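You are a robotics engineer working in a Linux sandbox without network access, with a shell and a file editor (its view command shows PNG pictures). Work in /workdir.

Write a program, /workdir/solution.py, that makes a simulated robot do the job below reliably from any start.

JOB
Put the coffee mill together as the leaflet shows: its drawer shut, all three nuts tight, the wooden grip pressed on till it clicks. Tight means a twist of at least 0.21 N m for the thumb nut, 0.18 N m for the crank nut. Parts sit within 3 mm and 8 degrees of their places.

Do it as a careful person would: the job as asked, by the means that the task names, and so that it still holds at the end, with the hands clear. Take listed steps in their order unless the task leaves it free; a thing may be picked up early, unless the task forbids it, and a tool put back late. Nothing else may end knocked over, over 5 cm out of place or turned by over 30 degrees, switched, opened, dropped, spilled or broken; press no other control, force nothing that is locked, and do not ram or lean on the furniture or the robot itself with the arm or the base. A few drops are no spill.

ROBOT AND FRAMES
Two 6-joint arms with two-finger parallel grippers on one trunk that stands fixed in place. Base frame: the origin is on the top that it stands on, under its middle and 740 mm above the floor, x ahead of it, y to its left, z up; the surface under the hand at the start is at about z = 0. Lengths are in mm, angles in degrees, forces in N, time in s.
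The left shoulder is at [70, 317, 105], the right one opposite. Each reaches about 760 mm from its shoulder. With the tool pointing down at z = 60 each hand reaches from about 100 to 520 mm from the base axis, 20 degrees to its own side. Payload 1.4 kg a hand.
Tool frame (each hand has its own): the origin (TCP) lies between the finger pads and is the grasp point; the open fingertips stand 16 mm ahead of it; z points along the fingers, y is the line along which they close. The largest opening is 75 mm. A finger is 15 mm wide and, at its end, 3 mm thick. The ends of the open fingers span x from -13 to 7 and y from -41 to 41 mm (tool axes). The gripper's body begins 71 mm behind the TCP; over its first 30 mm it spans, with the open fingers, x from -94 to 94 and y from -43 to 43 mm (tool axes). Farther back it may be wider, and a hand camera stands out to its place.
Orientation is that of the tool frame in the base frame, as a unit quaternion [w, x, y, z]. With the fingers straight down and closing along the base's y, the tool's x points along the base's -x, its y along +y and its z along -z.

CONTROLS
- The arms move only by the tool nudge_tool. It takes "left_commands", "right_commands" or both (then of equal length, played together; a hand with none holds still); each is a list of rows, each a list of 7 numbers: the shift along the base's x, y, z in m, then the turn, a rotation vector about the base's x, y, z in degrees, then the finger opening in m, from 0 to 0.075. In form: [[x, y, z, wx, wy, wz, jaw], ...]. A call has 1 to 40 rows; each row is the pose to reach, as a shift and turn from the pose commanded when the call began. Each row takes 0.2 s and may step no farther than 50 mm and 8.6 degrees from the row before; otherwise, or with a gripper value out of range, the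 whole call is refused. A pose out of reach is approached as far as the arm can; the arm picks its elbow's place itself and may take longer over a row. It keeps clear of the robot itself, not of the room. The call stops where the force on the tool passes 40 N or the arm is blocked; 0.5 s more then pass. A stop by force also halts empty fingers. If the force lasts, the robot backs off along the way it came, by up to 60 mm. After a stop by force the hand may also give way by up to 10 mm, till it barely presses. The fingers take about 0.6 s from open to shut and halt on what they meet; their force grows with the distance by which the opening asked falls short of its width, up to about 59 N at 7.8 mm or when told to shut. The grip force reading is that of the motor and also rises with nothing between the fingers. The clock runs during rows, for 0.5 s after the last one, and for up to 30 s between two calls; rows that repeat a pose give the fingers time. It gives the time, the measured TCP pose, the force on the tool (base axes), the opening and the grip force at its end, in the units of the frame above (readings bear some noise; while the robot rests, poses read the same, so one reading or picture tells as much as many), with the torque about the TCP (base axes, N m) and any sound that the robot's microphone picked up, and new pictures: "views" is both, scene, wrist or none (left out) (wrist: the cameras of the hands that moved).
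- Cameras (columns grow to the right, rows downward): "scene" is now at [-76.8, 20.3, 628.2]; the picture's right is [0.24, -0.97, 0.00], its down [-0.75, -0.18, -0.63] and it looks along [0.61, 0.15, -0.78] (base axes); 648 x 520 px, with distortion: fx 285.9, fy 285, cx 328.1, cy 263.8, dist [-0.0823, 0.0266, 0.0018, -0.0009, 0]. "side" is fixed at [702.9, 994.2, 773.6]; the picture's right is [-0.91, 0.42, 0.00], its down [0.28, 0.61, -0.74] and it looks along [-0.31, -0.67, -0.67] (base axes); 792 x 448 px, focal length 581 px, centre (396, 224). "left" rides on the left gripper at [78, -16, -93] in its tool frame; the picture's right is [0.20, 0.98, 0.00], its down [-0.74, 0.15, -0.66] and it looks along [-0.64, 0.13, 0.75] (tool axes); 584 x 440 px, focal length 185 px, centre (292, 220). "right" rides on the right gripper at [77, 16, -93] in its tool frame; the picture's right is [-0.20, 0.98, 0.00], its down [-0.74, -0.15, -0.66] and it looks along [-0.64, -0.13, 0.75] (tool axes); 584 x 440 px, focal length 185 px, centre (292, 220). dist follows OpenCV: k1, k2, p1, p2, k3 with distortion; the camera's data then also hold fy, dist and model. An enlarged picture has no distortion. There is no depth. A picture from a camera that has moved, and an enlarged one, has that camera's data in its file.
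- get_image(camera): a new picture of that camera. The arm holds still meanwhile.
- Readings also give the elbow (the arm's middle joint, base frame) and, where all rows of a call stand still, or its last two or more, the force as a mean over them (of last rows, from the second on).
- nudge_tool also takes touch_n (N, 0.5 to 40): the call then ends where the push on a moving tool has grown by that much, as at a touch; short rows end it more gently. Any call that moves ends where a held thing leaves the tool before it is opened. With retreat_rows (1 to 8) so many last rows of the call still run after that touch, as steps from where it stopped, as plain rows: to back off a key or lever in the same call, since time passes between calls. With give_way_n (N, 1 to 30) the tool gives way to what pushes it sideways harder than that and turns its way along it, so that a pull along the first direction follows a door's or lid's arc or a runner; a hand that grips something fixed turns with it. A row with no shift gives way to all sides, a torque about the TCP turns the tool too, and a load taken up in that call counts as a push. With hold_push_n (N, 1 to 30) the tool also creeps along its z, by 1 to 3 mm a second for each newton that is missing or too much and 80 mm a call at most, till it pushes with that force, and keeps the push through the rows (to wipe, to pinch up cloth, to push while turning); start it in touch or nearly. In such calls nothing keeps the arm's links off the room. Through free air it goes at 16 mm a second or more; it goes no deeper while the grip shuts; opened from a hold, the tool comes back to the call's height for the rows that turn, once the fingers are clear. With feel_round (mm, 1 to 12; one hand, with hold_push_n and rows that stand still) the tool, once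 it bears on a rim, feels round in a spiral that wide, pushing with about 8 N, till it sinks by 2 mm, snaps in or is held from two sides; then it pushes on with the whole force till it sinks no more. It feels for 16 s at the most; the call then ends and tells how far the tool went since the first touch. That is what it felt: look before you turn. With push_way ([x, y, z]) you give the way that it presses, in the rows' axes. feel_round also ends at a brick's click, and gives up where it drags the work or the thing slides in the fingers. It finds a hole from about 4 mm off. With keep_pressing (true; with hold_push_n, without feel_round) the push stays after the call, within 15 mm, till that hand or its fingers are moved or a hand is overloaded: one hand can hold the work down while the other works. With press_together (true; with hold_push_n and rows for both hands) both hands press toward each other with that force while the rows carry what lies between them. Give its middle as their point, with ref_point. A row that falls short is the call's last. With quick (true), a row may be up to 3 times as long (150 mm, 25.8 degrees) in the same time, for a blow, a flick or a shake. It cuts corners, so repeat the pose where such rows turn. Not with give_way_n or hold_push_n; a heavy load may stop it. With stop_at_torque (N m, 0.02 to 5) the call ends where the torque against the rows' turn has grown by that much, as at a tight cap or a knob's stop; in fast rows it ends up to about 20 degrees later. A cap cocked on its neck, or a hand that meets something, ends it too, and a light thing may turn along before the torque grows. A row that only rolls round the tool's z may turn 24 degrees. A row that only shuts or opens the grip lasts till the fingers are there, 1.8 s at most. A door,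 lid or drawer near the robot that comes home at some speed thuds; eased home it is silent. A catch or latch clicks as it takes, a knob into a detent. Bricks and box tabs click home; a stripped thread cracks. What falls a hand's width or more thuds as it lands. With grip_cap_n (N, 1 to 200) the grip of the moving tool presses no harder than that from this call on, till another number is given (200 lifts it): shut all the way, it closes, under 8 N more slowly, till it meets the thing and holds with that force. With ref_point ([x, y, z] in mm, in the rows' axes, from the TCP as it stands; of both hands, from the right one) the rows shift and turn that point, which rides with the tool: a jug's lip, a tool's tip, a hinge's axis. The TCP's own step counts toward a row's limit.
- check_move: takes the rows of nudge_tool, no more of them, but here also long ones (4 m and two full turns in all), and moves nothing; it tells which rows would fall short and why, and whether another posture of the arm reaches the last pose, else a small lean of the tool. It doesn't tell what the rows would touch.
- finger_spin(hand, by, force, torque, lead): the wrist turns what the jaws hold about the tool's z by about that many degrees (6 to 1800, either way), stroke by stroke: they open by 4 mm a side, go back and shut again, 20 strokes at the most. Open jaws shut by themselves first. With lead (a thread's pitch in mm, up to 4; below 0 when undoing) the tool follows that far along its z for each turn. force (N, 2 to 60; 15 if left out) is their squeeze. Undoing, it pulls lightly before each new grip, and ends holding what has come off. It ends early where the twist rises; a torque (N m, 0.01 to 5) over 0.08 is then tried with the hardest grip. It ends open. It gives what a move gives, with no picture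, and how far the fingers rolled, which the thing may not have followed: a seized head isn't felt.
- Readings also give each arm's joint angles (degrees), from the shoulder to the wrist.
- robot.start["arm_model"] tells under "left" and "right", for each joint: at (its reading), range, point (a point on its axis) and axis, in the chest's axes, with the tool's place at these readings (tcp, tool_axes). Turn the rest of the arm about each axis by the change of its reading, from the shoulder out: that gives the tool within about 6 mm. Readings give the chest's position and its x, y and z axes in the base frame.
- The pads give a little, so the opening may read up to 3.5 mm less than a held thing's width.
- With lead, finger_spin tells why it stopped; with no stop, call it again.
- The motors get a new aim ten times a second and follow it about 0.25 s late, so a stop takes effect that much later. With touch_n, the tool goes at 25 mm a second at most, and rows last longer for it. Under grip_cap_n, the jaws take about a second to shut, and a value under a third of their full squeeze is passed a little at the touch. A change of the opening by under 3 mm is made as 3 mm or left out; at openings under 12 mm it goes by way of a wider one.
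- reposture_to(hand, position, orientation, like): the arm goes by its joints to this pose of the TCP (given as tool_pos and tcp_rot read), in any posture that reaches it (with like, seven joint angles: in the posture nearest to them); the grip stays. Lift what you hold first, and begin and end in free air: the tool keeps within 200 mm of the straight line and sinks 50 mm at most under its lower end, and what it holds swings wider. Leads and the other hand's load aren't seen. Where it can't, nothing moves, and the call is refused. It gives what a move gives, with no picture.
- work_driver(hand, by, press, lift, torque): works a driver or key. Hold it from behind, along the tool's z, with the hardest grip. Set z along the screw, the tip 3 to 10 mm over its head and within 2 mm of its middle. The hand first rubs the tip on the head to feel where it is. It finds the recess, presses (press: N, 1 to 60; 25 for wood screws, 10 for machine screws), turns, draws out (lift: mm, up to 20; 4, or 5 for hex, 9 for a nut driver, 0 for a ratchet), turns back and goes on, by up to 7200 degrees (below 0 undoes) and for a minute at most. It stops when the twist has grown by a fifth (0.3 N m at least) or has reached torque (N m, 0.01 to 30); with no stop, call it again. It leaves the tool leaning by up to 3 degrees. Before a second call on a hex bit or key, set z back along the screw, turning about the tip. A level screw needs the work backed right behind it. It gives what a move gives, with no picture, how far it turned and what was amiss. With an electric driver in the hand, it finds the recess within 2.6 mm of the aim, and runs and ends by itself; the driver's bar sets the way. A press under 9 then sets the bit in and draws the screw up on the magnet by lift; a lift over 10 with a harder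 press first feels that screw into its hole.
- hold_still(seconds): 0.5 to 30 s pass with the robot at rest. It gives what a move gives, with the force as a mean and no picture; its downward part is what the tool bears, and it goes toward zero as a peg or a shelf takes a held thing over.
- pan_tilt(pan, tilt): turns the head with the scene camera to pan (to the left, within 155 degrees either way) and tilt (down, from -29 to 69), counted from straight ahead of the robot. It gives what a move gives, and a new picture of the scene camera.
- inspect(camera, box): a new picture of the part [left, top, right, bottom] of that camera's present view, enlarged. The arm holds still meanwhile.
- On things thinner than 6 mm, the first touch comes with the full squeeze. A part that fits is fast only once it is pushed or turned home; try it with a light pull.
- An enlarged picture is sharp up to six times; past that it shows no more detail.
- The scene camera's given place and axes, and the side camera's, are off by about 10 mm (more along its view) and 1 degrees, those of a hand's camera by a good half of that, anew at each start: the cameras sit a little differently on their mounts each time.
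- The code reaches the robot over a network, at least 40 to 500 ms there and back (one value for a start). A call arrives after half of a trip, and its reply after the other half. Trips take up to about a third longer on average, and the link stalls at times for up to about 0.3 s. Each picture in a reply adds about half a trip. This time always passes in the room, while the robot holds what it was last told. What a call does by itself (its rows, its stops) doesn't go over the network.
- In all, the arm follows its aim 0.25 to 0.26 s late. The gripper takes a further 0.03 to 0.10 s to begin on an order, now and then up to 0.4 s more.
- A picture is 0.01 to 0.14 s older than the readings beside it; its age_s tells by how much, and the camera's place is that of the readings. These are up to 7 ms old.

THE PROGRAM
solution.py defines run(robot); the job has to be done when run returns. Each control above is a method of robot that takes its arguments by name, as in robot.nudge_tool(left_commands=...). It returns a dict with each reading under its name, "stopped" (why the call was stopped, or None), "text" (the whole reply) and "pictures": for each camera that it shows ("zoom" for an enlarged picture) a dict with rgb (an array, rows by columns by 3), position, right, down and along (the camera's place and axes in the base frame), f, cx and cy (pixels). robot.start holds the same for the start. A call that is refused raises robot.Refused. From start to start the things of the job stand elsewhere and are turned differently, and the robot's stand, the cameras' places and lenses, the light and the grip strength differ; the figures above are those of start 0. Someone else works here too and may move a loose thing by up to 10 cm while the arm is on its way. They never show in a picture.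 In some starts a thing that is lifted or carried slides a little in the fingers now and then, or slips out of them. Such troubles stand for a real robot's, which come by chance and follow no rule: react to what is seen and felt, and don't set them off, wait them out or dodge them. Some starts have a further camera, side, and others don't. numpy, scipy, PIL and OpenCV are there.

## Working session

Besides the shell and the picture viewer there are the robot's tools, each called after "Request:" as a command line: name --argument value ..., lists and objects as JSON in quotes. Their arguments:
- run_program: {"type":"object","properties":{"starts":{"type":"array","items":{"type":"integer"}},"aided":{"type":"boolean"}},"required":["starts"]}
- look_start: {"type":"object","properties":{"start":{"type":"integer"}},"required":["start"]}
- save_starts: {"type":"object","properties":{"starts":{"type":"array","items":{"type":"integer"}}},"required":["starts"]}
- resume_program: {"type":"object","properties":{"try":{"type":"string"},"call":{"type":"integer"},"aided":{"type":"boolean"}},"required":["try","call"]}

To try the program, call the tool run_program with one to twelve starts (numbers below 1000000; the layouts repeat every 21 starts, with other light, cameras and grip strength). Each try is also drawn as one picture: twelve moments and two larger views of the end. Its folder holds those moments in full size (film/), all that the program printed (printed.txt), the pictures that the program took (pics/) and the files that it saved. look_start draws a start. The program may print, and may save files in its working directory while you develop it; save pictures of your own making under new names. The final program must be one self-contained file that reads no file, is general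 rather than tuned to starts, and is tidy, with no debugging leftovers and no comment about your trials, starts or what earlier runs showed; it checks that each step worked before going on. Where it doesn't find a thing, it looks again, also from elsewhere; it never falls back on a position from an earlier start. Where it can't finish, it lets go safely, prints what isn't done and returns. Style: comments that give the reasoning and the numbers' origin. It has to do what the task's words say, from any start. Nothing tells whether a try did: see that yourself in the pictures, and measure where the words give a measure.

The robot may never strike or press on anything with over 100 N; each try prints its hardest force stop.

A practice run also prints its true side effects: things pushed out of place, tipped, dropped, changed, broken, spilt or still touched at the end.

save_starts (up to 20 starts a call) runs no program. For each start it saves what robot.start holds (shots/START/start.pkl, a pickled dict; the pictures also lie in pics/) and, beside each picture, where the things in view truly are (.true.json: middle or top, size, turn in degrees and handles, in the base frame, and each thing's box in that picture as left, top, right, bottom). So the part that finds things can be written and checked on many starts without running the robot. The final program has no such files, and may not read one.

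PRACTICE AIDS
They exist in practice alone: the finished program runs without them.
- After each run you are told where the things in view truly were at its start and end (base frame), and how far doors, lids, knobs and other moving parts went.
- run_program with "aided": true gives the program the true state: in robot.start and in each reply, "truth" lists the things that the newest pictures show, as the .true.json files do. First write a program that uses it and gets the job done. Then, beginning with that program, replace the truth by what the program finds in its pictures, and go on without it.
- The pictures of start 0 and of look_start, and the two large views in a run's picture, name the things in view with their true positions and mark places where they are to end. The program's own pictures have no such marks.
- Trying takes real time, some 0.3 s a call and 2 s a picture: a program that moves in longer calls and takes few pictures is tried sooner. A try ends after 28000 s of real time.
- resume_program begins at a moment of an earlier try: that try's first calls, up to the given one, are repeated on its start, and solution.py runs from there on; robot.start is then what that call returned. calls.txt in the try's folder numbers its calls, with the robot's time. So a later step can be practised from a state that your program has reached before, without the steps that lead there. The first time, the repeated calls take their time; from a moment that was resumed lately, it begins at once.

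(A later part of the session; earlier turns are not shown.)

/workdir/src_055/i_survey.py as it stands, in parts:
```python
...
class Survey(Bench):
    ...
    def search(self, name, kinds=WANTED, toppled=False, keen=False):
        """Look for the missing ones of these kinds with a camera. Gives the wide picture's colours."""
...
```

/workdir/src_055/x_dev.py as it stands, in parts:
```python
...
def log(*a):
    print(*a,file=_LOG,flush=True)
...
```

```bash
cd /workdir; cat src/l_hands.py; sed -n 1,200p src/j_grasps.py | grep -n "FITTINGS" -A32 | head -80
```

```text
# --------------------------------------------------------------------------------------
# Taking, moving and putting down.
# --------------------------------------------------------------------------------------

class Hands(Planner):
    def __init__(self, robot):
        super().__init__(robot)
        self.under_way = None

    def begin(self, way):
        """Give the way's arm, with the other one out of its way."""
        arm, self.under_way = self.arms[way.side], way
        self.park(arm.other, avoid=way.balls)
        for T in way.tight:
            if not arm.may_reach(T, way.grasp.opening):
                self.shunned.append((way.side, T, math.inf))
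                raise Barred("the arm would meet the robot")
        return arm

    def vet(self, way):
        """Find out whether a way is barred before anything is picked up for it."""
        if way.tight:
            self.begin(way)

    def settle(self, arm, T, within=0.45, tries=6):
        """The joints stick and stop some 0.5 mm off, at random; nudge them till the TCP is at T."""
        for _ in range(tries):
            if norm((T[:3, 3] - arm.T[:3, 3]) * (1, 1, 0.5)) < within:
                return
            arm.trim(0.7)
            arm.play([arm.command_for(T)] * 2)

    def sink(self, arm, T, speed=25):
        """Lower the hand to T. Gives whether it got there: the joints' friction alone leaves it
        up to 1.2 mm short, and beyond that the arm bears on something with 3 N for each mm."""
        arm.line(T, speed=speed, rest=1)
        if 1.0 < arm.T[2, 3] - T[2, 3] < 2.0:
            arm.line(shifted(T, -1.5 * Z), speed=speed, rest=1)
        return arm.T[2, 3] - T[2, 3] < 1.0

    def come_in(self, arm, T, via):
        """The last of the way to a grasp, after the hand's droop has been made good."""
        arm.trim()
        barred = "would meet" in arm.line(via, T, speed=60, rest=1)["text"]
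        # Friction alone leaves it up to 8 mm off, but then each nudge helps.
        before, off = 9.0, norm(arm.T[:3, 3] - T[:3, 3])
        while 0.9 < off < before - 1:
            self.settle(arm, T, 0.9, 1)
            before, off = off, norm(arm.T[:3, 3] - T[:3, 3])
        if off > 3.5:
            arm.line(via, speed=60)
            raise Trouble("the arm would meet the robot" if barred else "the fingers meet something")

    def close_on(self, arm, grasp, what, back=None, **options):
        """The pads give, so the opening reads about a millimetre under the width."""
        arm.grip(0, **options)
        if abs(arm.gap - grasp.width + 1) > 3:
            arm.grip(grasp.opening)
            arm.line(backed_off(arm.aimed, 30) if back is None else back, speed=60)
            raise Trouble(f"the fingers missed the {what}")

    def approach(self, arm, thing, way, distance=40):
        """Come near a thing on the table and look at it. Gives the way's goal as the hand's camera has it."""
        self.travel(arm, backed_off(way.goal @ way.grasp.tool, distance), way.grasp.opening)
        before, seen = thing.T, self.sight_loose(thing, arm.side)
        if seen is None:
            self.forget(thing)
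            raise Trouble(f"the {thing.kind.name} isn't where it was")
        T = levelled(thing.kind, seen[1].T, thing.T)
        thing.lying, thing.doubt = set_like(thing.kind, T, thing.T), 3.0
        distance, angle = apart(before, thing.lying)
        if distance > 20 + thing.kind.radius / 5 or angle > 15:
            raise Trouble(f"the {thing.kind.name} has been moved")
        return T @ inv(before) @ way.goal

    def take_thing(self, thing, way):
        arm, grasp = self.begin(way), way.grasp
        seen = self.approach(arm, thing, way)
        T = seen @ grasp.tool
        self.come_in(arm, T, backed_off(T, 20))
        self.close_on(arm, grasp, thing.kind.name)
        # Closing, the pads have centred it between them.
        hold = inv(arm.T) @ seen
        arm.held, arm.grasp, thing.holder = thing, grasp, arm
        thing.tumbled, self.spindle_drawn = grasp.put is not None, self.spindle_drawn or thing.kind is SPINDLE
        arm.hold = shifted(hold, -(hold @ grasp.tool)[1, 3] * Y)
        arm.line(shifted(arm.aimed, 40 * Z) if thing.kind is SPINDLE else backed_off(arm.aimed, 32), speed=60, rest=1)
        arm.trim()
        self.check_hold(arm)

    @staticmethod
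    def check_grip(arm):
        if arm.gap < arm.grasp.width - 4.5:
            raise Trouble(f"the {arm.held.kind.name} has slipped out")

    def check_hold(self, arm):
        """See that the thing is still in the fingers, and how."""
        self.check_grip(arm)
        return self.sight_held(arm) or self.sight_held(arm, slip=3)

    def let_go(self, arm, seat=None, more=10):
        thing = arm.held
        thing.seat, thing.holder, arm.held = seat, None, None
        arm.grip(min(75, arm.grasp.width + more))

    def put_down(self, way):
        arm = self.begin(way)
        thing = arm.held
        self.travel(arm, backed_off(way.goal @ inv(arm.hold), 30))
        arm.trim()
        self.check_hold(arm)
        T = way.goal @ inv(arm.hold)
        arm.line(shifted(T, 5 * Z), speed=60)
        self.sink(arm, shifted(T, 0.5 * Z))
        thing.lying, thing.doubt = set_like(thing.kind, thing.T, landing(thing.kind, way.goal)), 3.0
        thing.tumbled |= bool(thing.kind.tips(way.goal)[0] > 1)
        self.let_go(arm, more=14)
        arm.line(backed_off(arm.aimed, 35), rest=1)
        arm.trim()
        if thing.tumbled:
            self.look_after(thing, arm)

    def look_after(self, thing, arm):
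        """See where a thing has got to that was pushed, or left to tip."""
        thing.doubt = 10.0
        seen = self.sight_loose(thing, arm.side)
        if not seen:
            self.forget(thing)
            raise Trouble(f"the {thing.kind.name} was lost from sight")
        self.lay(thing, *seen)

    def rake(self, thing, way):
        """Draw or push a thing along the table, and see how far it has come."""
        arm = self.begin(way)
        T = self.approach(arm, thing, way, 30) @ way.grasp.tool
        arm.trim()
        arm.line(shifted(T, 8 * Z), speed=40, rest=1)
        self.settle(arm, shifted(T, 8 * Z), 0.7, 3)
        arm.line(T, speed=20, rest=1)
        # The camera may be 3 mm off in height, so a fingertip that is over the thing goes on down till it is held up.
        hooked = gaps_to(thing.blocks(), np.array([(*apply(T, FINGER_TIP)[:2], 2, 0)])).min() < 0
        for _ in range(3):
            if hooked and arm.T[2, 3] - T[2, 3] < 3:
                T = shifted(T, -2 * Z)
                arm.line(T, speed=20, rest=1)
        arm.line(shifted(T, way.extra), speed=25)
        arm.line(backed_off(shifted(T, way.extra), 30), rest=1)
        thing.lying = shifted(thing.lying, way.extra / 2)
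        thing.tumbled |= thing.kind in (CONE, SLEEVE)
        self.look_after(thing, arm)

    def clear(self, way, keep_out=None, depth=0):
        """Move the first loose thing out of a way."""
        if depth > 2:
            raise Trouble("too much is in the way")
        self.shift(way.blockers[0], (), way.balls if keep_out is None else np.vstack([way.balls, keep_out]), depth + 1)

    def shift(self, thing, wanted=(), keep_out=None, depth=0):
        """Make one move toward having a thing where a wanted way can take it, or else out of the way."""
        kind, judge = thing.kind, Judge(self, [thing])
        holds = judge.holds(kind, thing.T, moving_grasps(thing))
        way = best(holds)
        if not way and not thing.toppled:
            way = min(norm(thing.middle - foot) for foot in ARM_FOOT.values()) > 560 and self.rake_way(thing)
            holds = [] if way else judge.holds(kind, thing.T, askew_grasps(kind))
        way = way or best(holds)
        slide = (not way or way.cramped and thing.slides) and best(self.slide_ways(thing))
        if slide and (not way or slide.leeway > way.leeway):
            way, holds = slide, []
        if way is None:
            raise Trouble(f"the {kind.name} is out of reach")
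        if way.blockers:
            return self.clear(way, keep_out, depth)
        if not holds:
            return self.rake(thing, way)
        # The holds that leave it least tipped come first; a few of each arm's are enough to choose from.
        grades = {hold: kind.tips(hold.grasp.put)[0] // 12 if thing.toppled else 0 for hold in holds if not hold.blockers}
        for grade in sorted(set(grades.values())):
            few = [hold for side in SIDES for hold in [hold for hold in grades if hold.side == side and grades[hold] == grade][:4]]
            plan = self.put_aside_way(thing, few, wanted, keep_out) or self.put_aside_way(thing, few, (), keep_out)
            if plan:
                self.vet(plan[1])
                self.take_thing(thing, plan[0])
                return self.put_down(plan[1])
        raise Trouble(f"there is no room for the {kind.name}")

    def put_away(self, arm):
        """Put what the hand holds down on a free spot."""
        hold = Way(arm.side, Grasp(arm.grasp.width, inv(arm.hold)), None, 0, None, [])
        plan = self.put_aside_way(arm.held, [hold])
        if plan is None:
            raise Trouble(f"there is no room for the {arm.held.kind.name}")
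        self.put_down(plan[1])

    def fetch(self, kind, find_ways):
        """Get a part into a hand such that one of the ways to put it on is open. Gives that way."""
        for _ in range(14):
            ways = find_ways()
            if not ways:
                raise Trouble(f"no hand can put the {kind.name} on")
            arm = next((arm for arm in self.arms.values() if arm.held), None)
            if arm:
                way = best(way for way in ways if way.side == arm.side and way.grasp is arm.grasp and arm.held.kind is kind)
                if way:
                    self.begin(way)
                    return way
                self.put_away(arm)
            things = [thing for thing in self.things if thing.kind is kind and thing.seat is None]
            if ways[0].blockers and ways[0].blockers[0] not in things:
                self.clear(ways[0])
                continue
            # Putting it down and taking it anew is worth 12 points of a way's score.
            good = [way for way in ways if set(way.blockers) <= set(things) and (way.score > ways[0].score - 12 or kind is SPINDLE)]
            options = [(way.score + pick.score, thing, way, pick) for thing in things for judge in [Judge(self, [thing])]
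                       for way in good for pick in judge.picks(kind, thing.T, way.side, way.grasp)[:1]]
            if options:
                _, thing, way, pick = max(options, key=lambda option: option[0])
                if not pick.blockers and not (pick.cramped and thing.slides):
                    self.vet(way)
                    self.take_thing(thing, pick)
                    self.begin(way)
                    return way
                if thing.in_block:
                    self.clear(pick)
                    continue
            thing = min(things, key=lambda thing: norm(thing.middle - ARM_FOOT[ways[0].side]))
            if thing.in_block:
                raise Trouble("no hand reaches both the spindle and the case")
            self.shift(thing, [way for way in good if clears_table(kind.stances[0], way.grasp)][:6] or ways[:1])
        raise Trouble(f"the {kind.name} couldn't be brought to hand")

    def slide_case(self, way):
        """The case drags with some 12 N, which bends the soft wrist by 10 degrees. So it goes by short
        steps, each aimed past its goal by most of what the joints are lagging."""
        arm, grasp = self.begin(way), way.grasp
        self.travel(arm, shifted(self.bearings.case() @ grasp.tool, 35 * Z), grasp.opening)
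        self.find_case(arm.side)
        T = self.bearings.case() @ grasp.tool
        self.come_in(arm, T, shifted(T, 15 * Z))
        self.close_on(arm, grasp, CASE.name)
        hold = inv(arm.T) @ self.bearings.case()
        try:
            for _ in range(70):
                now = arm.T @ hold
                now = flat(*now[:2, 3], yaw_of(now))
                self.bearings.forget_case(now, 6, 5)
                distance, angle = apart(now, way.goal)
                if distance < 5 and angle < 3 or arm.gap < grasp.width - 6:
                    break
                wanted = solve_arm(arm.side, between(now, way.goal, min(1, 12 / (distance + 1e-6), 5 / (angle + 1e-6))) @ inv(hold))
                aimed = solve_arm(arm.side, arm.aim)
                if wanted is None or aimed is None:
                    break
                aim = forward(arm.side, aimed + 0.9 * (wanted - arm.true_q))
                arm.play([between(arm.aim, aim, share) for share in (1 / 3, 2 / 3, 1)], pressing=True)
        finally:
            arm.line(arm.T, rest=1)
            arm.grip(grasp.opening)
            arm.line(shifted(arm.aimed, 35 * Z), rest=1)
            arm.trim()
        if not self.find_case(arm.side):
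            self.park(arm)
            if not self.find_case("scene"):
                raise Trouble("the case was lost from sight")

    def next_slide(self, needs):
        """`needs` pairs what a slide should aim at with what is enough, the best pair first.
        Gives the slide to make, or None if the case may stay."""
        for aim, enough in needs:
            if enough(self.bearings.case()):
                return None
            way = self.case_move(aim) or self.case_move(enough)
            if way:
                return way
        raise Trouble("there is no place for the case at which the hands can work")

    def place_case(self, *needs):
        for _ in range(12):
            way = self.next_slide(needs)
            if way is None:
                return
            judge = Judge(self)
            for _ in range(12):
                way.blockers = judge.in_the_way(way.balls)[0]
                if not way.blockers:
                    self.slide_case(way)
                    break
                self.clear(way)
                judge = Judge(self)
        raise Trouble("the case couldn't be brought within reach")
191:FITTINGS = {BURR: Fitting(HEX_FLOOR, [CASE_TOP], 1.3, twists=(0, 0, 3, -3)),
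192-            SPINDLE: Fitting(SPINDLE_FOOT, [HEX_FLOOR], 1.3, hover=114),
193-            WASHER: Fitting(85, [SPINDLE_TOP, SQUARE_END], 3, 140),
194-            CONE: Fitting(93, [SPINDLE_TOP, SQUARE_END], 3, 140),
195-            SLEEVE: Fitting(115, [SPINDLE_TOP, SQUARE_END], 3, 162),
196-            HOPPER: Fitting(CASE_TOP, [STUD_TOP], 1.6, twists=(0, 0, 1.5, -1.5, 0, 3, -3), hover=SPINDLE_TOP + 8),
197-            THUMB_NUT: Fitting(94.6, [STUD_TOP], 1.5, 102.3),
198-            COVER: Fitting(142, [SPINDLE_TOP, SQUARE_END, 147.3], 2.5),
199-            GRIND_RING: Fitting(158, [SPINDLE_TOP, SQUARE_END], 3, 159.5),
200-            LOCK_RING: Fitting(170, [SPINDLE_TOP, SQUARE_END], 3, 171.5),
```

```bash
cd /workdir; cat lg; grep -n "state 1[123] " runs/055_start183/log.txt; awk '/state 12 /,/Trouble|trouble/' runs/055_start183/log.txt | cut -c1-210 | head -90
```

```text
#!/usr/bin/env python3
import sys,re
L=open('/workdir/runs/%s/log.txt'%sys.argv[1]).read().split('\n')
a=sys.argv[2] if len(sys.argv)>2 else 'STEP 0'; b=sys.argv[3] if len(sys.argv)>3 else 'zzzz'
on=False
for l in L:
    if a in l: on=True
    elif on and b in l: break
    if not on or re.search(r'sight_case.*fit|sight_fingers.*fit|sight_loose.*scene => fit|^   state',l): continue
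    if 'sink' in l and 'True' in l and '-s' not in sys.argv: continue
    m=re.search(r'stroke (\d+).*twist (\S+)',l)
    if m and int(m[1])%12!=2 and float(m[2])<0.17 and "TIGHT" not in l: continue
    print(re.sub(r' +',' ',l)[:170])
238:   state 11 call 545
295:   state 12 call 678
   state 12 call 678
STEP 12 tighten the second thumb nut #678 1115s cpu 60 real 1987
      sight_loose v277 #680 hopper cover scene => fit(0.87 n277 s2.0 [ 3.1 -1.  -2.7  0.1  0.4  1.7]) 
      sight_loose v278 #681 thumb nut scene => fit(0.69 n226 s0.2 [-0.   0.1  0.1 -0.  -0.  -0.9]) 
      sight_loose v279 #682 crank arm scene => fit(0.79 n386 s1.7 [ 2.  -0.2 -2.   0.1  0.4  0. ]) 
      sight_loose v280 #683 grind ring scene => None 
  > forget #683 1115s cpu 61 grind ring
  > find_all #685 1122s cpu 61 
      FOUND grind ring [ 435.9 -137.3    6. ] 0 v295
  > confirm #704 1147s cpu 64 grind ring
      sight_loose v296 #706 grind ring right => fit(0.66 n430 s1.0 [-3.9  4.  -0.8 -0.   0.   2.8]) 
  > rake #706 1152s cpu 77 thumb nut way(left lean 48 w0 score 14 extra  blk [])
  TROUBLE #708 1169s the arm would meet the robot ['fasten_thumb_nut', 'fasten', 'put_on', 'fetch', 'shift', 'w', 'rake', 'begin']
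  > rake #708 1169s cpu 88 thumb nut way(left lean 35 w0 score 13 extra  blk [])
  TROUBLE #710 1183s the arm would meet the robot ['fasten_thumb_nut', 'fasten', 'put_on', 'fetch', 'shift', 'w', 'rake', 'begin']
  > rake #710 1183s cpu 99 thumb nut way(left lean 48 w0 score 13 extra  blk [])
  TROUBLE #712 1197s the arm would meet the robot ['fasten_thumb_nut', 'fasten', 'put_on', 'fetch', 'shift', 'w', 'rake', 'begin']
  > rake #712 1197s cpu 109 thumb nut way(left lean 35 w0 score 11 extra  blk [])
      sight_loose v297 #718 thumb nut left => fit(0.68 n209 s2.9 [-3.8 -2.6  3.5 -0.3 -0.1 -2.8]) 
   !! #723 1224s nudge_tool None ['left hand out of reach, approached as far as the arm can: row 4 (row 4: the arm would meet the other arm; short by 3.0 mm and 0.0 degrees)', "left joints allow a turn about th
      sight_loose v298 #724 thumb nut left => fit(0.64 n182 s3.3 [  8.8 -15.    4.5  -0.3  -0.1  13.3]) 
  > rake #724 1224s cpu 112 thumb nut way(right lean 35 w0 score 22 extra  blk [])
      sight_loose v299 #729 thumb nut right => fit(0.63 n310 s1.8 [-2.   4.1  1.1 -0.1 -0.  -5.5]) 
   !! #733 1247s nudge_tool stopped in row 10 (right hand): the arm was blocked (forearm on something outside); the commanded pose is now the measured one ["right joints allow a turn about the tool's z of: [80.
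  TROUBLE #733 1247s stopped in row 10 (right hand): the arm was blocked (forearm on something outside); the commanded pose is now the measured one ['fasten_thumb_nut', 'fasten', 'put_on', 'fetch', 'shift', 'w'
      sight_loose v301 #737 hopper cover scene => fit(0.87 n277 s2.0 [ 3.1 -1.  -2.7  0.1  0.4  0.2]) 
      sight_loose v302 #738 crank arm scene => fit(0.79 n386 s1.7 [ 2.1 -0.3 -1.9  0.   0.4  0. ]) 
      sight_loose v303 #739 grind ring scene => fit(0.74 n211 s0.6 [ 0.7 -1.4 -0.4 -0.   0.1 -0.9]) 
  > rake #739 1249s cpu 116 thumb nut way(right lean 35 w0 score 17 extra  blk [])
      sight_loose v304 #744 thumb nut right => fit(0.72 n268 s2.3 [ 2.3  5.2  1.2 -0.1  0.  -1.1]) 
      sight_loose v305 #749 thumb nut right => fit(0.72 n290 s2.0 [ 7.7  9.8  1.4 -0.1 -0.   7.3]) 
  > take_thing #749 1269s cpu 116 thumb nut way(right lean 0 w29 score 16 extra  blk [])
      sight_loose v306 #753 thumb nut right => fit(0.60 n339 s1.0 [ 1.3  0.5  0.6 -0.  -0.1 -4. ]) 
      sight_held v307 #758 right => fit(0.65 n260 s1.2 [-0.3 -0.6 -0.6 -0.4 -0.1 -0.2]) 
      sight_held v308 #760 right => fit(0.63 n261 s0.4 [ 0.  -0.  -0.  -0.2 -0.3  0.1]) 
      sight_case v309 #761 right 0.5 => None 
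      sight_case v310 #762 right 0.5 => fit(0.76 n169 s1.2 [-0.2  0.1 -0.3  0.   0.1  0. ]) 
  > feel_in #762 1288s cpu 118 right
        sink #766 False [ 60.1   0.4 111.5] -> [ 60.3   0.8 108.2] short 2.2 F [4.9, 1.8, 8.6]
        sink #772 False [ 61.   -0.8 111.2] -> [ 60.7  -0.4 108.1] short 2.1 F [-0.8, 0.1, 4.3]
        sink #775 False [ 58.4   0.6 112.2] -> [ 58.1   0.7 108.2] short 2.2 F [-1.9, -0.5, 2.0]
        sink #778 False [ 58.7  -0.4 112.1] -> [ 58.7  -0.6 108.3] short 2.3 F [-0.1, 1.0, 4.9]
        sink #784 False [ 62.8  -1.1 112. ] -> [ 62.   -0.2 108.2] short 2.2 F [4.8, 1.9, 6.1]
        sink #787 False [ 61.5   1.  112.3] -> [ 61.8   0.6 108.1] short 2.1 F [7.0, 2.2, 8.9]
        sink #794 True [ 59.3   1.5 112.9] -> [ 58.    3.4 104.7] short -1.3 F [3.3, 0.9, 1.4]
        sink #796 False [ 58.    3.4 104.7] -> [ 57.9   3.3 103.4] short 1.1 F [6.3, 2.4, 7.3]
  > screw #797 1344s cpu 118 thumb nut way(right lean 0 w29 score 22 extra 60 blk []) None
        stroke 0 #799 1348s twist 0.80 gap 27.9 turned 0.15  -25 lag [-0.9  3.2 -1.8] -4.8 z 102.3  
  TROUBLE #804 1359s the fingers lost the thumb nut ['fasten_thumb_nut', 'fasten', 'w', 'screw']
      sight_loose v312 #808 crank arm scene => fit(0.80 n388 s1.5 [ 2.   0.1 -1.8  0.   0.3 -0. ]) 
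      sight_loose v313 #809 grind ring scene => fit(0.74 n210 s0.8 [ 0.7  0.3 -0.6 -0.   0.2 -0.9]) 
  > screw #811 1372s cpu 119 thumb nut way(right lean 41 w29 score 28 extra 70 blk []) None
  TROUBLE #816 1382s the fingers lost the thumb nut ['fasten_thumb_nut', 'fasten', 'w', 'screw']
      sight_loose v315 #820 crank nut scene => fit(0.74 n133 s1.0 [-1.4  1.3  1.1  0.1 -0.1 -3.2]) 
      sight_loose v316 #821 crank arm scene => fit(0.79 n389 s1.6 [ 2.  -0.2 -1.9  0.   0.3  0. ]) 
      sight_loose v317 #822 grind ring scene => None 
  > forget #822 1384s cpu 119 grind ring
  > find_all #824 1391s cpu 119 
      FOUND grind ring [ 435.6 -137.5    6. ] 0 v343
  > confirm #858 1437s cpu 124 grind ring
      sight_loose v344 #860 grind ring right => fit(0.69 n471 s1.2 [-4.1  3.8  0.9 -0.  -0.1  1.9]) 
  > screw #863 1453s cpu 125 thumb nut way(right lean 47 w29 score 27 extra 70 blk []) None
  TROUBLE #868 1463s the fingers lost the thumb nut ['fasten_thumb_nut', 'fasten', 'w', 'screw']
      sight_loose v346 #872 crank arm scene => fit(0.79 n387 s1.7 [ 2.  -0.3 -1.9  0.   0.4  0. ]) 
      sight_loose v347 #873 grind ring scene => None 
  > forget #873 1466s cpu 126 grind ring
  > find_all #875 1471s cpu 126 
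      FOUND grind ring [ 435.9 -137.4    6. ] 0 v367
  > confirm #901 1508s cpu 130 grind ring
      sight_loose v368 #903 grind ring right => fit(0.67 n438 s0.7 [ 0.8 -0.1  0.8  0.  -0.  -0.8]) 
  > screw #907 1527s cpu 131 thumb nut way(right lean 35 w29 score 27 extra 70 blk []) None
  TROUBLE #912 1538s the fingers lost the thumb nut ['fasten_thumb_nut', 'fasten', 'w', 'screw']
      sight_loose v370 #916 crank arm scene => fit(0.79 n387 s1.6 [ 2.  -0.3 -1.9  0.   0.4 -0. ]) 
      sight_loose v371 #917 grind ring scene => fit(0.71 n147 s0.6 [ 0.6 -1.6 -0.3  0.   0.1  0.9]) 
  > screw #920 1548s cpu 132 thumb nut way(right lean 47 w29 score 25 extra 70 blk []) None
  TROUBLE #925 1559s the fingers lost the thumb nut ['fasten_thumb_nut', 'fasten', 'w', 'screw']
      sight_loose v373 #929 crank arm scene => fit(0.80 n389 s1.6 [ 2.  -0.3 -1.8  0.   0.3  0. ]) 
      sight_loose v374 #930 grind ring scene => None 
  > forget #930 1561s cpu 132 grind ring
  > find_all #932 1567s cpu 132 
      FOUND grind ring [ 436.1 -137.3    6. ] 0 v393
  > confirm #957 1605s cpu 135 grind ring
      sight_loose v394 #959 grind ring right => fit(0.66 n429 s1.0 [-4.   4.6 -0.6 -0.   0.   8.3]) 
  > screw #963 1623s cpu 137 thumb nut way(right lean 35 w29 score 25 extra 70 blk []) None
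  TROUBLE #968 1634s the fingers lost the thumb nut ['fasten_thumb_nut', 'fasten', 'w', 'screw']
      sight_loose v396 #972 crank arm scene => fit(0.80 n388 s1.5 [ 1.9 -0.2 -1.8  0.   0.3 -0. ]) 
      sight_loose v397 #973 grind ring scene => fit(0.73 n138 s0.6 [-0.2 -2.5  0.   0.   0.  -0.9]) 
  > screw #977 1649s cpu 137 thumb nut way(left lean 47 w29 score 25 extra 40 blk []) None
  TROUBLE #982 1659s the fingers lost the thumb nut ['fasten_thumb_nut', 'fasten', 'w', 'screw']
      sight_loose v399 #986 crank arm scene => fit(0.85 n195 s0.6 [ 0.9 -0.3 -0.6 -0.1  0.1 -0.3]) 
```

```bash
cd /workdir; cat > tmp/st.py <<'E'
import glob,re
for f in sorted(glob.glob('runs/04[6-9]_*/log.txt')+glob.glob('runs/05*_*/log.txt')):
    L=open(f).read().split('\n')
    step=None
    for i,l in enumerate(L):
        if l.startswith('STEP'): step=int(l.split()[1])
        if '> feel_in' in l and step in (11,12,17):
            rows=[]
            for m in L[i+1:]:
                r=re.search(r'sink #\d+ (\w+) \[(.*?)\] -> \[(.*?)\] short (\S+)',m)
                if not r: 
                    if 'sink' in m: continue
                    if m.startswith('   !!'): continue
                    break
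                rows.append((r[1],[float(x) for x in r[2].split()],[float(x) for x in r[3].split()]))
            if rows:
                last=rows[-1][2]
                first_ok=[r for r in rows if r[0]=='True']
                d=None
                if first_ok:
                    a=first_ok[0][1]; d=round(((last[0]-a[0])**2+(last[1]-a[1])**2)**.5,1)
                print(f[5:17],step,'misses',sum(r[0]=='False' for r in rows[:-1]),'end',last,'drift',d)
E
python3 tmp/st.py | awk '$2!=17' | head -80; grep -n "sink\|feel_in" src/x_dev.py; sed -n 175,217p src/j_grasps.py
```

```text
046_start168 11 misses 0 end [-60.5, 0.1, 103.5] drift 0.1
046_start168 12 misses 0 end [58.8, -0.7, 102.9] drift 1.9
046_start170 11 misses 2 end [-61.4, -1.3, 103.3] drift 0.8
046_start170 12 misses 2 end [62.4, -0.6, 104.3] drift 0.8
046_start171 11 misses 4 end [-59.9, -2.5, 103.9] drift 0.8
046_start171 12 misses 1 end [61.7, -1.6, 103.6] drift 1.1
046_start172 11 misses 0 end [-61.2, -0.0, 103.0] drift 1.3
046_start172 12 misses 1 end [60.7, 0.3, 103.4] drift 0.6
046_start173 11 misses 0 end [-59.8, 1.6, 103.0] drift 1.5
046_start173 12 misses 0 end [59.8, 0.1, 103.6] drift 0.7
046_start174 11 misses 0 end [-59.6, -0.1, 103.0] drift 0.4
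046_start174 12 misses 1 end [62.0, -0.5, 105.2] drift 1.3
046_start175 11 misses 0 end [-60.4, -0.5, 103.5] drift 0.4
046_start175 12 misses 2 end [59.8, -1.0, 103.3] drift 1.5
046_start176 11 misses 4 end [-61.2, -2.5, 103.3] drift 1.4
046_start176 12 misses 1 end [60.6, 1.2, 103.5] drift 0.2
046_start177 11 misses 0 end [-59.4, -0.1, 103.2] drift 0.9
046_start177 12 misses 7 end [62.0, -1.7, 105.3] drift 2.1
046_start179 11 misses 2 end [-60.8, -1.2, 103.6] drift 0.3
046_start179 12 misses 0 end [59.4, -1.0, 103.8] drift 0.6
055_start180 11 misses 2 end [-60.5, -1.9, 103.8] drift 0.5
055_start180 12 misses 2 end [61.7, -0.2, 104.4] drift 0.5
055_start181 11 misses 0 end [-59.9, 0.4, 102.2] drift 0.1
055_start181 12 misses 0 end [58.4, -0.7, 103.7] drift 1.4
055_start182 11 misses 3 end [-60.8, -1.9, 102.7] drift 1.2
055_start182 12 misses 4 end [60.3, -0.3, 105.1] drift 0.9
055_start183 11 misses 6 end [-62.6, 1.8, 104.1] drift 0.6
055_start183 12 misses 6 end [57.9, 3.3, 103.4] drift 2.3
055_start184 11 misses 2 end [-60.8, -0.6, 103.5] drift 0.6
055_start184 12 misses 0 end [57.9, 0.7, 102.8] drift 2.6
055_start185 11 misses 0 end [-60.2, 0.1, 103.2] drift 0.2
055_start185 12 misses 0 end [59.2, 0.1, 102.6] drift 0.9
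055_start186 11 misses 6 end [-62.5, 2.0, 104.2] drift 1.1
055_start186 12 misses 4 end [61.9, 1.7, 103.4] drift 0.6
055_start187 11 misses 1 end [-58.4, -1.2, 102.4] drift 0.8
055_start187 12 misses 0 end [61.1, -0.1, 103.8] drift 1.6
055_start190 11 misses 0 end [-60.5, -0.1, 103.7] drift 0.8
055_start190 12 misses 1 end [61.5, -0.7, 103.2] drift 0.7
055_start191 11 misses 3 end [-61.4, -1.1, 103.6] drift 0.2
055_start191 12 misses 1 end [61.3, 0.6, 104.5] drift 0.3
055_start195 11 misses 2 end [-60.9, 1.3, 103.6] drift 0.1
055_start195 12 misses 0 end [60.2, 0.8, 103.5] drift 0.7
055_start199 11 misses 0 end [-59.6, 0.7, 103.0] drift 1.0
055_start199 12 misses 4 end [61.9, 0.3, 107.2] drift 0.4
77:for _n in ('take_thing','put_down','rake','slide_case','clear','put_away','find_all','confirm','forget','reach_crank','screw','swing_crank','feel_in'): _before(Mill,_n)
82:_sink=Hands.sink
83:def _sink2(self,arm,T,*a,**k):
84:    C=inv(self.bearings.case()); H=arm.hold if arm.held else np.eye(4); p0=(C@arm.T@H)[:3,3]; r=_sink(self,arm,T,*a,**k)
85:    log('        sink #%d'%self.robot.calls,r,p0,'->',(C@arm.T@H)[:3,3],'short %.1f'%(arm.T[2,3]-T[2,3]),'F',self.robot.last[arm.side+'_force']); return r
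86:Hands.sink=_sink2


class Fitting:
    """How a part goes on; all heights are those of its bottom. It ends at `seat`, may catch at the
    `gates` unless it is within `capture` mm, and is let go at `release`. Where its turn matters,
    a miss is also answered with the `twists`."""

    def __init__(self, seat, gates, capture, release=None, twists=(0,), hover=None):
        self.seat, self.gates, self.capture, self.twists = seat, gates, capture, twists
        self.release = seat if release is None else release
        self.hover = gates[0] + 12 if hover is None else hover


SPINDLE_TOP, SQUARE_END = SPINDLE_FOOT + SPINDLE_LENGTH, SPINDLE_FOOT + SQUARE_TOP
DRAWER_SEAT = pose((0, -54.9, 14))
# The first three rings slide the last of their way, since the hand can't follow them down the spindle.
FITTINGS = {BURR: Fitting(HEX_FLOOR, [CASE_TOP], 1.3, twists=(0, 0, 3, -3)),
            SPINDLE: Fitting(SPINDLE_FOOT, [HEX_FLOOR], 1.3, hover=114),
            WASHER: Fitting(85, [SPINDLE_TOP, SQUARE_END], 3, 140),
            CONE: Fitting(93, [SPINDLE_TOP, SQUARE_END], 3, 140),
            SLEEVE: Fitting(115, [SPINDLE_TOP, SQUARE_END], 3, 162),
            HOPPER: Fitting(CASE_TOP, [STUD_TOP], 1.6, twists=(0, 0, 1.5, -1.5, 0, 3, -3), hover=SPINDLE_TOP + 8),
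            THUMB_NUT: Fitting(94.6, [STUD_TOP], 1.5, 102.3),
            COVER: Fitting(142, [SPINDLE_TOP, SQUARE_END, 147.3], 2.5),
            GRIND_RING: Fitting(158, [SPINDLE_TOP, SQUARE_END], 3, 159.5),
            LOCK_RING: Fitting(170, [SPINDLE_TOP, SQUARE_END], 3, 171.5),
            CRANK: Fitting(178, [SPINDLE_TOP, SQUARE_END], 1.2, twists=(0, 0, 14, -14, 30, -30)),
            CRANK_NUT: Fitting(191.4, [SPINDLE_TOP], 1.5, 198),
            GRIP: Fitting(188, [206], 1.4, 194)}


def seat_of(kind, crank=0.0, stud=0.0):
    """A part's place in the case's frame, when the crank points that way."""
    if kind is DRAWER:
        return DRAWER_SEAT
    T = flat(stud, 0, crank if kind in (CRANK, GRIP) else 0, FITTINGS[kind].seat)
    return T @ pose((CRANK_THROW, 0, 0)) if kind is GRIP else T


def mill_blocks(C, before, crank=0.0):
    """The case at C with the parts that go on before this one. The thumb nuts hide beside the hopper."""
    kinds = itertools.takewhile(lambda kind: kind is not before, [DRAWER, *FITTINGS])
    return [placed_blocks(CASE.blocks, C)] + [placed_blocks(kind.blocks, C @ seat_of(kind, crank)) for kind in kinds if kind is not THUMB_NUT]
```

```bash
cd /workdir; cat src/h_bench.py; cat tmp/sv.py
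```

```text
# --------------------------------------------------------------------------------------
# The bench: where the things are, and looking at them with the hand cameras.
# --------------------------------------------------------------------------------------

class Thing:
    """A part. It lies loose on the table, is held by an arm, or sits in the case."""

    def __init__(self, kind, T, bench):
        self.kind, self.bench, self.lying = kind, bench, T
        self.seat = self.holder = None          # its pose in the case's frame; the arm that holds it
        self.turned = 0.0                       # how far a nut has been screwed on
        self.doubt = 5.0                        # how far off its place on the table may be
        self.faint = False                      # whether it was made out only poorly, or in part
        self.unsure = False                     # whether it is being looked for elsewhere, too
        self.tumbled = False                    # whether it may have come to rest in any of its stances

    def placed(self, x=None):
        """Its pose under a state of the calibration."""
        bearings = self.bench.bearings
        if self.holder:
            return bearings.tool(self.holder.side, self.holder.q, x) @ self.holder.hold
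        if self.kind is CASE and self in self.bench.things:
            return bearings.case(x)
        return self.lying if self.seat is None else bearings.case(x) @ self.seat

    T = property(placed)

    @property
    def middle(self):
        return apply(self.T, self.kind.middle)

    @property
    def loose(self):
        """Whether it may be picked up and put aside."""
        return self.seat is None and not self.holder and not self.in_block and self.kind not in (CASE, BLOCK, LEAFLET)

    @property
    def in_block(self):
        return self.kind is SPINDLE and self.seat is None and not self.holder and tilt_of(self.lying) < 20

    @property
    def slides(self):
        """Whether it would stay where it is pushed, and not roll on."""
        return self.loose and not on_its_side(self.lying)

    @property
    def toppled(self):
        return self.loose and self.kind.stance(self.lying) > 0

    def blocks(self):
        if tilt_of(self.T) < 20:
            return placed_blocks(self.kind.blocks, flat(*self.T[:2, 3], yaw_of(self.T), self.T[2, 3]))
        # Tipped over, it takes up the box that holds it.
        frame = flat(*self.middle[:2], heading(self.T[:3, 2]))
        points = apply(inv(frame) @ self.T, self.kind.mesh.points)
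        return placed_blocks([slab(*np.c_[points.min(0), points.max(0)].ravel())], frame)


def on_its_side(T):
    return bool(abs(T[2, 2]) < 0.7)


def rocking(kind, T):
    """On its side, the hopper rolls till a lug meets the table, and the spindle may show any face."""
    return spread(0, (0, 0, 10 * (kind in (HOPPER, SPINDLE) and on_its_side(T))), T)


def levelled(kind, T, rough):
    """A fitted pose, turned about its middle till it lies as the rough one does."""
    about, axis = apply(rough, kind.middle), 2 * on_its_side(rough)
    turn = heading(T[:3, axis]) - heading(rough[:3, axis]) if kind.period or axis else 0
    return shifted(turned(rough, turn * Z, about), apply(T, kind.middle) - about)


def set_like(kind, T, rough):
    """A pose, levelled and put as low as the rough one."""
    T = levelled(kind, T, rough)
    return shifted(T, (rough - T)[2, 3] * Z)


def on_the_table(view, kind, T, rough):
    """A fitted pose, levelled and moved along the line of sight till it is as low as the rough one."""
    eye, middle = view.camera[:3, 3], apply(T, kind.middle)
    return shifted(levelled(kind, T, rough), (middle - eye) * (apply(rough, kind.middle) - middle)[2] / (middle - eye)[2])


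class Bench(Rig):
    def __init__(self, robot):
        super().__init__(robot)
        self.things = []
        self.table_tints = {name: table_tint(View(picture)) for name, picture in self.lenses.items()}
        self.shunned = []                   # (side, tool pose, cost) of ways that were barred or went wrong
        self.front_evidence = 0.0           # how much better the case has fitted than its mirror image

    def surroundings(self):
        """Blocks to keep out of, besides the things."""
        return []

    def the(self, kind):
        return next(thing for thing in self.things if thing.kind is kind)

    def arm_balls(self, side, q, gap):
        """A whole arm, more coarsely."""
        links, T = link_balls(side, q)
        hand = hand_balls(gap, self.bearings.mount(side)[:3, 3])[::-3]
        return np.vstack([links, np.c_[apply(T, hand[:, :3]), hand[:, 3] + 5]])

    def room(self, arm, skip=(), extra=()):
        other = arm.other
        blocks = [thing.blocks() for thing in self.things if thing not in skip and thing is not arm.held]
        return Room(arm.side, self.bearings, blocks + list(extra), self.arm_balls(other.side, other.true_q, other.gap), self.surroundings())

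    def travel(self, arm, T, jaw=None, pace=1.0):
        """Go to a pose by a path that keeps clear of everything."""
        load = None
        if arm.held:
            load = balls_of(arm.held.kind)
            load[:, :3] = apply(arm.hold, load[:, :3])
        goal, room = solve_arm(arm.side, T), self.room(arm)
        room.barred = arm.barred
        path = None if goal is None else room.path(arm.true_q, goal, arm.gap if jaw is None else max(arm.gap, jaw), load)
        if path is None:
            raise Trouble("there is no free path")
        arm.follow(path, pace, jaw, rest=1)

    def others_than(self, *things, near=None):
        """The meshes that may hide something near a point."""
        return [(other.kind.mesh, other.T) for other in self.things
                if other not in things and norm((other.middle - near)[:2]) < 140 + other.kind.radius]

    def look(self, name, points=None, around=0.0):
        return self.blank_arms(super().look(name, points, around))

    def look_at(self, thing, name, around):
        return self.look(name, apply(thing.T, thing.kind.mesh.points), max(around, thing.kind.margin))

    def blank_arms(self, view):
        for side, arm in self.arms.items():
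            links, T = link_balls(side, arm.true_q)
            hand = hand_balls(arm.gap, self.bearings.mount(side)[:3, 3])
            hand[:, :3] = apply(T, hand[:, :3])
            for balls in (links[:5], links[4:6], links[5:10]) + (() if side == view.name else (links[9:], hand[:-8], hand[-8:])):
                fill(view.blind, view, (balls[:, None, :3] + balls[:, 3:, None] * SPHERE).reshape(-1, 3), grow=4)
        return view

    def colours(self, view, without=(), fixtures=FIXTURES):
        """A view's colours, with the robot and the known things covered."""
        colours = Colours(view, self.table_tints[view.name])
        for mesh in view.hiders:
            fill(colours.covered, view, apply(view.camera, mesh.points), mesh.faces, 1.5)
        for mesh in fixtures:
            fill(colours.covered, view, mesh.points, grow=5)
        for thing in self.things:
            if thing not in without:
                self.cover(colours, thing)
        return colours

    @staticmethod
    def cover(colours, thing):
        mesh = thing.kind.mesh
        if thing.kind is LEAFLET:
            fill(colours.covered, colours.view, apply(thing.T, np.vstack([mesh.points, [(-210, 195, 0), (210, 195, 0)]])), grow=8)
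        else:
            fill(colours.covered, colours.view, apply(thing.T, mesh.points), mesh.faces, 3.5)

    def spare(self, name, thing):
        """Millimetres to leave around a thing so that it is surely in an enlarged picture."""
        doubt = self.bearings.doubt(Viewpoint(name, self.given(name), self.bearings), thing.placed, thing.middle)
        return 4 + 3 * math.sqrt(np.trace(doubt[:3, :3]) / 3)

    def sight_case(self, name, least=0.45):
        """Learn from a picture of the case. Gives the fit, or None."""
        case = self.the(CASE)
        view = self.look_at(case, name, self.spare(name, case))
        others = self.others_than(case, near=case.middle)
        fit = self.bearings.learn(view, CASE.mesh, self.bearings.case, others, least=least)
        if fit and self.front_evidence < 0.5 and not any(thing.seat is not None for thing in self.things):
            # Only the plinth, the label and the drawer's opening tell its front from its back.
            both = [refine([view], CASE.mesh, fit.T @ flat(0, 0, turn), spread(0.5, 0.2), case.middle, others) for turn in (0, 180)]
            self.front_evidence += both[0].cover - both[1].cover
            if self.front_evidence < 0:
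                self.bearings.x[Bearings.PLACE[2]] += 180
                self.front_evidence *= -1
        return fit

    def sight_fingers(self, arm):
        """Learn the camera's mount from a picture of the fingers."""
        tips = [(x, y * (arm.gap / 2 + 8), z) for x, z in ((0, 15), (0, -35), (-35, -30)) for y in (-1, 1)]
        view = self.look(arm.side, apply(arm.T, tips), 14)
        view.hiders = []
        return self.bearings.learn(view, finger_mesh(arm.gap), lambda x: self.bearings.tool(arm.side, view.given, x),
                                   noise=spread(0.5, 0.3), least=0.6)

    def sight_loose(self, thing, name):
        """Fit a thing on the table about where it is thought to be. Gives the view and the fit, or None.
        Only a hand's camera gets near enough to tell a nut that is upside down."""
        kind, T, any_stance = thing.kind, thing.T, thing.tumbled and name != "scene"
        view = self.look_at(thing, name, self.spare(name, thing) + 2.5 * thing.doubt)
        colours, others = self.colours(view, [thing], ()), self.others_than(thing, near=thing.middle)
        blurred = self.bearings.doubt(view, thing.placed, thing.middle)

        def fitted(guess, prior):
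            # Far from the case, a hand may be up to 5 mm higher or lower than the calibration has it.
            fits = [locate(view, kind.mesh, guess, prior + rocking(kind, guess) + spread((0, 0, up), (up / 8, up / 8, 0)), apply(guess, kind.middle),
                           others, (0, -8, 8) if on_its_side(guess) else (0,), 4, restarts=6) for up in ((0.3,) if name == "scene" else (0.8, 4))]
            return fits[-1] if fits[-1].cover > fits[0].cover + 0.06 or fits[0].strain > 4 else fits[0]

        def guesses():
            yield T, blurred + spread((thing.doubt, thing.doubt, 0), (0.2, 0.2, 1.5 * thing.doubt))
            # Failing that, its colours show where to begin.
            for blob in colours.blobs()[:4] if thing.loose else ():
                if colours.area(kind.paint, blob) > 0.15 * kind.paint_area:
                    for stance in kind.stances if any_stance else [kind.stances[kind.stance(T)]]:
                        for _, guess in colours.guess(kind, stance, blob)[:2]:
                            yield guess, blurred / 4 + spread((2, 2, 1), (0.2, 0.2, 6))

        found = []
        for guess, prior in guesses():
            fit = fitted(guess, prior)
            # Standing up, the spindle is too thin to show a colour.
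            agreement = 1 if thing.in_block else colours.agreement(kind.mesh, fit.T)[0][0]
            if fit.cover > 0.4 and fit.strain < 6 and agreement > 0.3:
                found.append((fit.cover + agreement + 0.03 * (guess is T), guess, fit))
                if not any_stance:
                    break
        if not found:
            return None
        _, thing.lying, fit = max(found, key=lambda option: option[0])
        return view, fit

    def sight_seated(self, thing, name, shift, turn):
        """Fit a part that is on the mill, allowing it so much play. Gives the fit, or None."""
        kind = thing.kind
        view = self.look_at(thing, name, 8 + 2.5 * np.max(shift))
        pivot = thing.T[:3, 3]
        prior = self.bearings.doubt(view, thing.placed, pivot) + spread(shift, turn, self.bearings.case()) + spread(0.7, 0.2)
        fit = locate(view, kind.mesh, thing.T, prior, pivot, self.others_than(thing, near=thing.middle), tries=4, restarts=6)
        return fit if fit.cover > 0.4 and fit.count > 40 and fit.strain < 5 else None

    def sight_spindle(self, name):
        """The spindle leans by up to 5 degrees, most of all under the crank. Gives its top as the
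        rings and the hub around it show it, or None."""
        stack = [thing for thing in self.things if thing.kind in (SPINDLE, GRIND_RING, LOCK_RING, CRANK) and thing.seat is not None]
        C = self.bearings.case()
        mesh = join([SPINDLE_END] + [(CRANK_HUB if thing.kind is CRANK else thing.kind.mesh).at(pose((0, 0, FITTINGS[thing.kind].seat)))
                                     for thing in stack if thing.kind is not SPINDLE])
        view, foot = self.look(name, apply(C, mesh.points), 25), apply(C, (0, 0, SPINDLE_FOOT))
        prior = self.bearings.doubt(view, self.bearings.case, foot) + spread(1.2, (1.2, 1.2, 0))
        fit = locate(view, mesh, C, prior, foot, self.others_than(*stack, near=foot), tries=4, restarts=8)
        return apply(fit.T, (0, 0, SPINDLE_TOP)) if fit.cover > 0.4 and fit.strain < 5 else None

    def sight_held(self, arm, slip=1.0, tilt=3.0):
        """Measure how the thing sits in the fingers. The pads fix its sideways place, but it
        may have slid on them or turned about the line on which they close."""
        thing = arm.held
        view = self.look_at(thing, arm.side, 4 + 4 * slip)
        prior = spread((0.15 * slip, 0.6, 1.5 * slip), (1.0, tilt * slip, 1.5), rz(heading(arm.T[:3, 1]) - 90))
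        fit = locate(view, thing.kind.mesh, thing.T, prior, apply(arm.T, (0, 0, 8)), self.others_than(thing, near=thing.middle),
                     tries=3, restarts=6)
        if fit.cover < 0.4:
            return None
        arm.hold = inv(arm.T) @ fit.T
        return fit

    def sight_tilt(self, arm):
        """A hand's own camera hardly tells whether a thin rod tilts toward it, so another one is asked."""
        thing, pivot, closing = arm.held, apply(arm.T, (0, 0, 8)), arm.T[:3, 1]
        for name in ("scene", arm.other.side):
            view = self.look_at(thing, name, 12)
            prior = self.bearings.doubt(view, thing.placed, pivot) + spread(1.0, (0.3, 3, 0.3), rz(heading(closing) - 90))
            fit = locate(view, thing.kind.mesh, thing.T, prior, pivot, self.others_than(thing, near=thing.middle), tries=4, restarts=4)
            if fit.cover > 0.5 and closing @ fit.covariance[3:, 3:] @ closing < 1:
                arm.hold = inv(arm.T) @ turned(thing.T, closing * (fit.step[3:] @ closing), pivot)
                self.sight_held(arm, tilt=0.3)
                return fit
        return None
"""sv.py cols scale gain kinds(comma, substring; - for none; prefix ! = true pose) run:1,2 ..."""
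from tmp.fake import *
from dev import draw,grid,loadview
K={k.name:k for k in g.values() if isinstance(k,Kind)}
def tp(t):
    k,off=NAMES[t['name']]; return k,flat(*t['centre'][:2],t['yaw'],t['foot_top_z'][0])@pose((*off,0))
if __name__=='__main__':
    cols,scale,gain,kinds=int(sys.argv[1]),float(sys.argv[2]),float(sys.argv[3]),sys.argv[4]; ims=[]
    for a in sys.argv[5:]:
        run,ids=a.split(':')
        for i in ids.split(','):
            v=loadview(g,f'runs/{run}/v{int(i):03d}.pkl')
            th=[tp(t) for t in v.d['truth'] if t['name'] in NAMES] if kinds[0]=='!' else [(K[n],T) for n,T in v.d['things']]
            im=draw(g,v,[(k.mesh,T) for k,T in th if any(w in k.name for w in kinds.lstrip('!').split(','))],scale,gain=gain)
            cv2.putText(im,f'{run[4:]}:{i}',(4,14),0,0.5,(255,255,0),1); ims.append(im)
    grid(ims,cols)
```

```bash
cd /workdir; ./py tmp/sv.py 3 1.0 1.0 thumb,hopper,case 055_start183:307,308,310,311; grep -n "thumb" runs/055_start183/log.txt | grep END; grep -n "state 11" -A58 runs/055_start183/log.txt | grep -v stroke | cut -c1-170 | tail -32; grep -n "THUMB" src/c_parts.py
```

```text
400:END thumb nut TRUE [-59.9   0.   95. ] yaw 131 tilt 0
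401:END thumb nut TRUE [33.6 25.4 88. ] yaw -52 tilt 4
238:   state 11 call 545
239-STEP 11 tighten the first thumb nut #545 835s cpu 57 real 1455
240-      sight_loose v267 #547 hopper cover scene => fit(0.87 n277 s2.0 [ 3.  -1.1 -2.7  0.1  0.4  2. ]) 
241-      sight_loose v268 #548 thumb nut scene => fit(0.69 n227 s0.2 [-0.  -0.   0.1 -0.  -0.  -1.1]) 
242-      sight_loose v269 #549 crank arm scene => fit(0.80 n389 s1.6 [ 1.9 -0.3 -1.8  0.   0.3  0. ]) 
243-      sight_loose v270 #550 grind ring scene => fit(0.74 n207 s0.7 [ 0.7 -1.6 -0.4 -0.   0.1 -1. ]) 
244-  > take_thing #550 835s cpu 58 thumb nut way(right lean 41 w29 score 19 extra  blk [])
245-      sight_loose v271 #552 thumb nut right => fit(0.67 n299 s1.9 [-4.6  0.4  4.8  0.5 -0.   2.6]) 
246-      sight_held v272 #556 right => fit(0.61 n258 s1.7 [ 0.6 -0.6  0.2  0.6  1.  -0.1]) 
247-      sight_held v273 #558 right => fit(0.66 n256 s0.7 [ 0.  -0.1 -0.1  0.7  0.2 -0.1]) 
248-      sight_case v274 #559 right 0.5 => fit(0.67 n385 s1.0 [-0.4  0.  -0.  -0.1 -0.   0.1]) 
249-  > feel_in #559 855s cpu 59 right
250-        sink #564 False [-59.6   0.5 111.8] -> [-59.9  -0.1 109.2] short 3.2 F [-1.2, -1.6, 7.9]
251-        sink #569 False [-59.8  -1.5 111.9] -> [-59.3  -2.2 109.9] short 3.6 F [1.4, -1.5, 9.7]
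252-        sink #572 False [-61.1   0.9 113.7] -> [-60.7   0.7 109.3] short 2.3 F [1.3, -1.7, 4.9]
253-        sink #575 False [-58.7  -1.4 113.8] -> [-57.7  -1.2 110.1] short 3.1 F [0.2, -1.5, 7.0]
254-        sink #582 False [-60.1   1.6 113.2] -> [-59.6   0.9 108.6] short 1.4 F [1.0, -2.2, 6.8]
255-        sink #588 False [-61.1  -2.1 114.2] -> [-60.8  -1.9 110.3] short 3.1 F [-0.8, 0.3, 4.9]
256-        sink #592 True [-62.2   2.3 113.3] -> [-62.1   2.4 107.8] short 0.6 F [1.2, -0.7, 1.3]
257-        sink #593 True [-62.1   2.4 107.8] -> [-62.6   1.8 104.1] short 0.6 F [1.9, -0.5, 0.0]
258-  > screw #594 911s cpu 60 thumb nut way(right lean 41 w29 score 28 extra 70 blk []) None
290-   !! #668 1100s nudge_tool stopped in row 4 (right hand): the torque grew by the amount asked; the commanded pose is now the measured one ["right joints allow a turn
292-   !! #672 1107s nudge_tool stopped in row 6 (right hand): the torque grew by the amount asked; the commanded pose is now the measured one ["right joints allow a turn
294-      sight_seated v275 #677 thumb nut right 1.0 1.0 2.0 1.0 1.0 2.0 => fit(0.71 n290 s1.3 [ 0.5 -0.3  2.5  0.2 -0.1 -0.3]) TRUE [-60.5  -0.5  95. ] yaw 130 tilt 0
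295-   state 12 call 678
296-STEP 12 tighten the second thumb nut #678 1115s cpu 60 real 1987
125:THUMB_NUT = Kind("thumb nut", lathe([(8, 0), (8, 4.8), (14.4, 4.8), (14.4, 13.8), (4.4, 13.8), (4.4, 0)], ["brass"] + ["black"] * 4 + ["brass"]),
```

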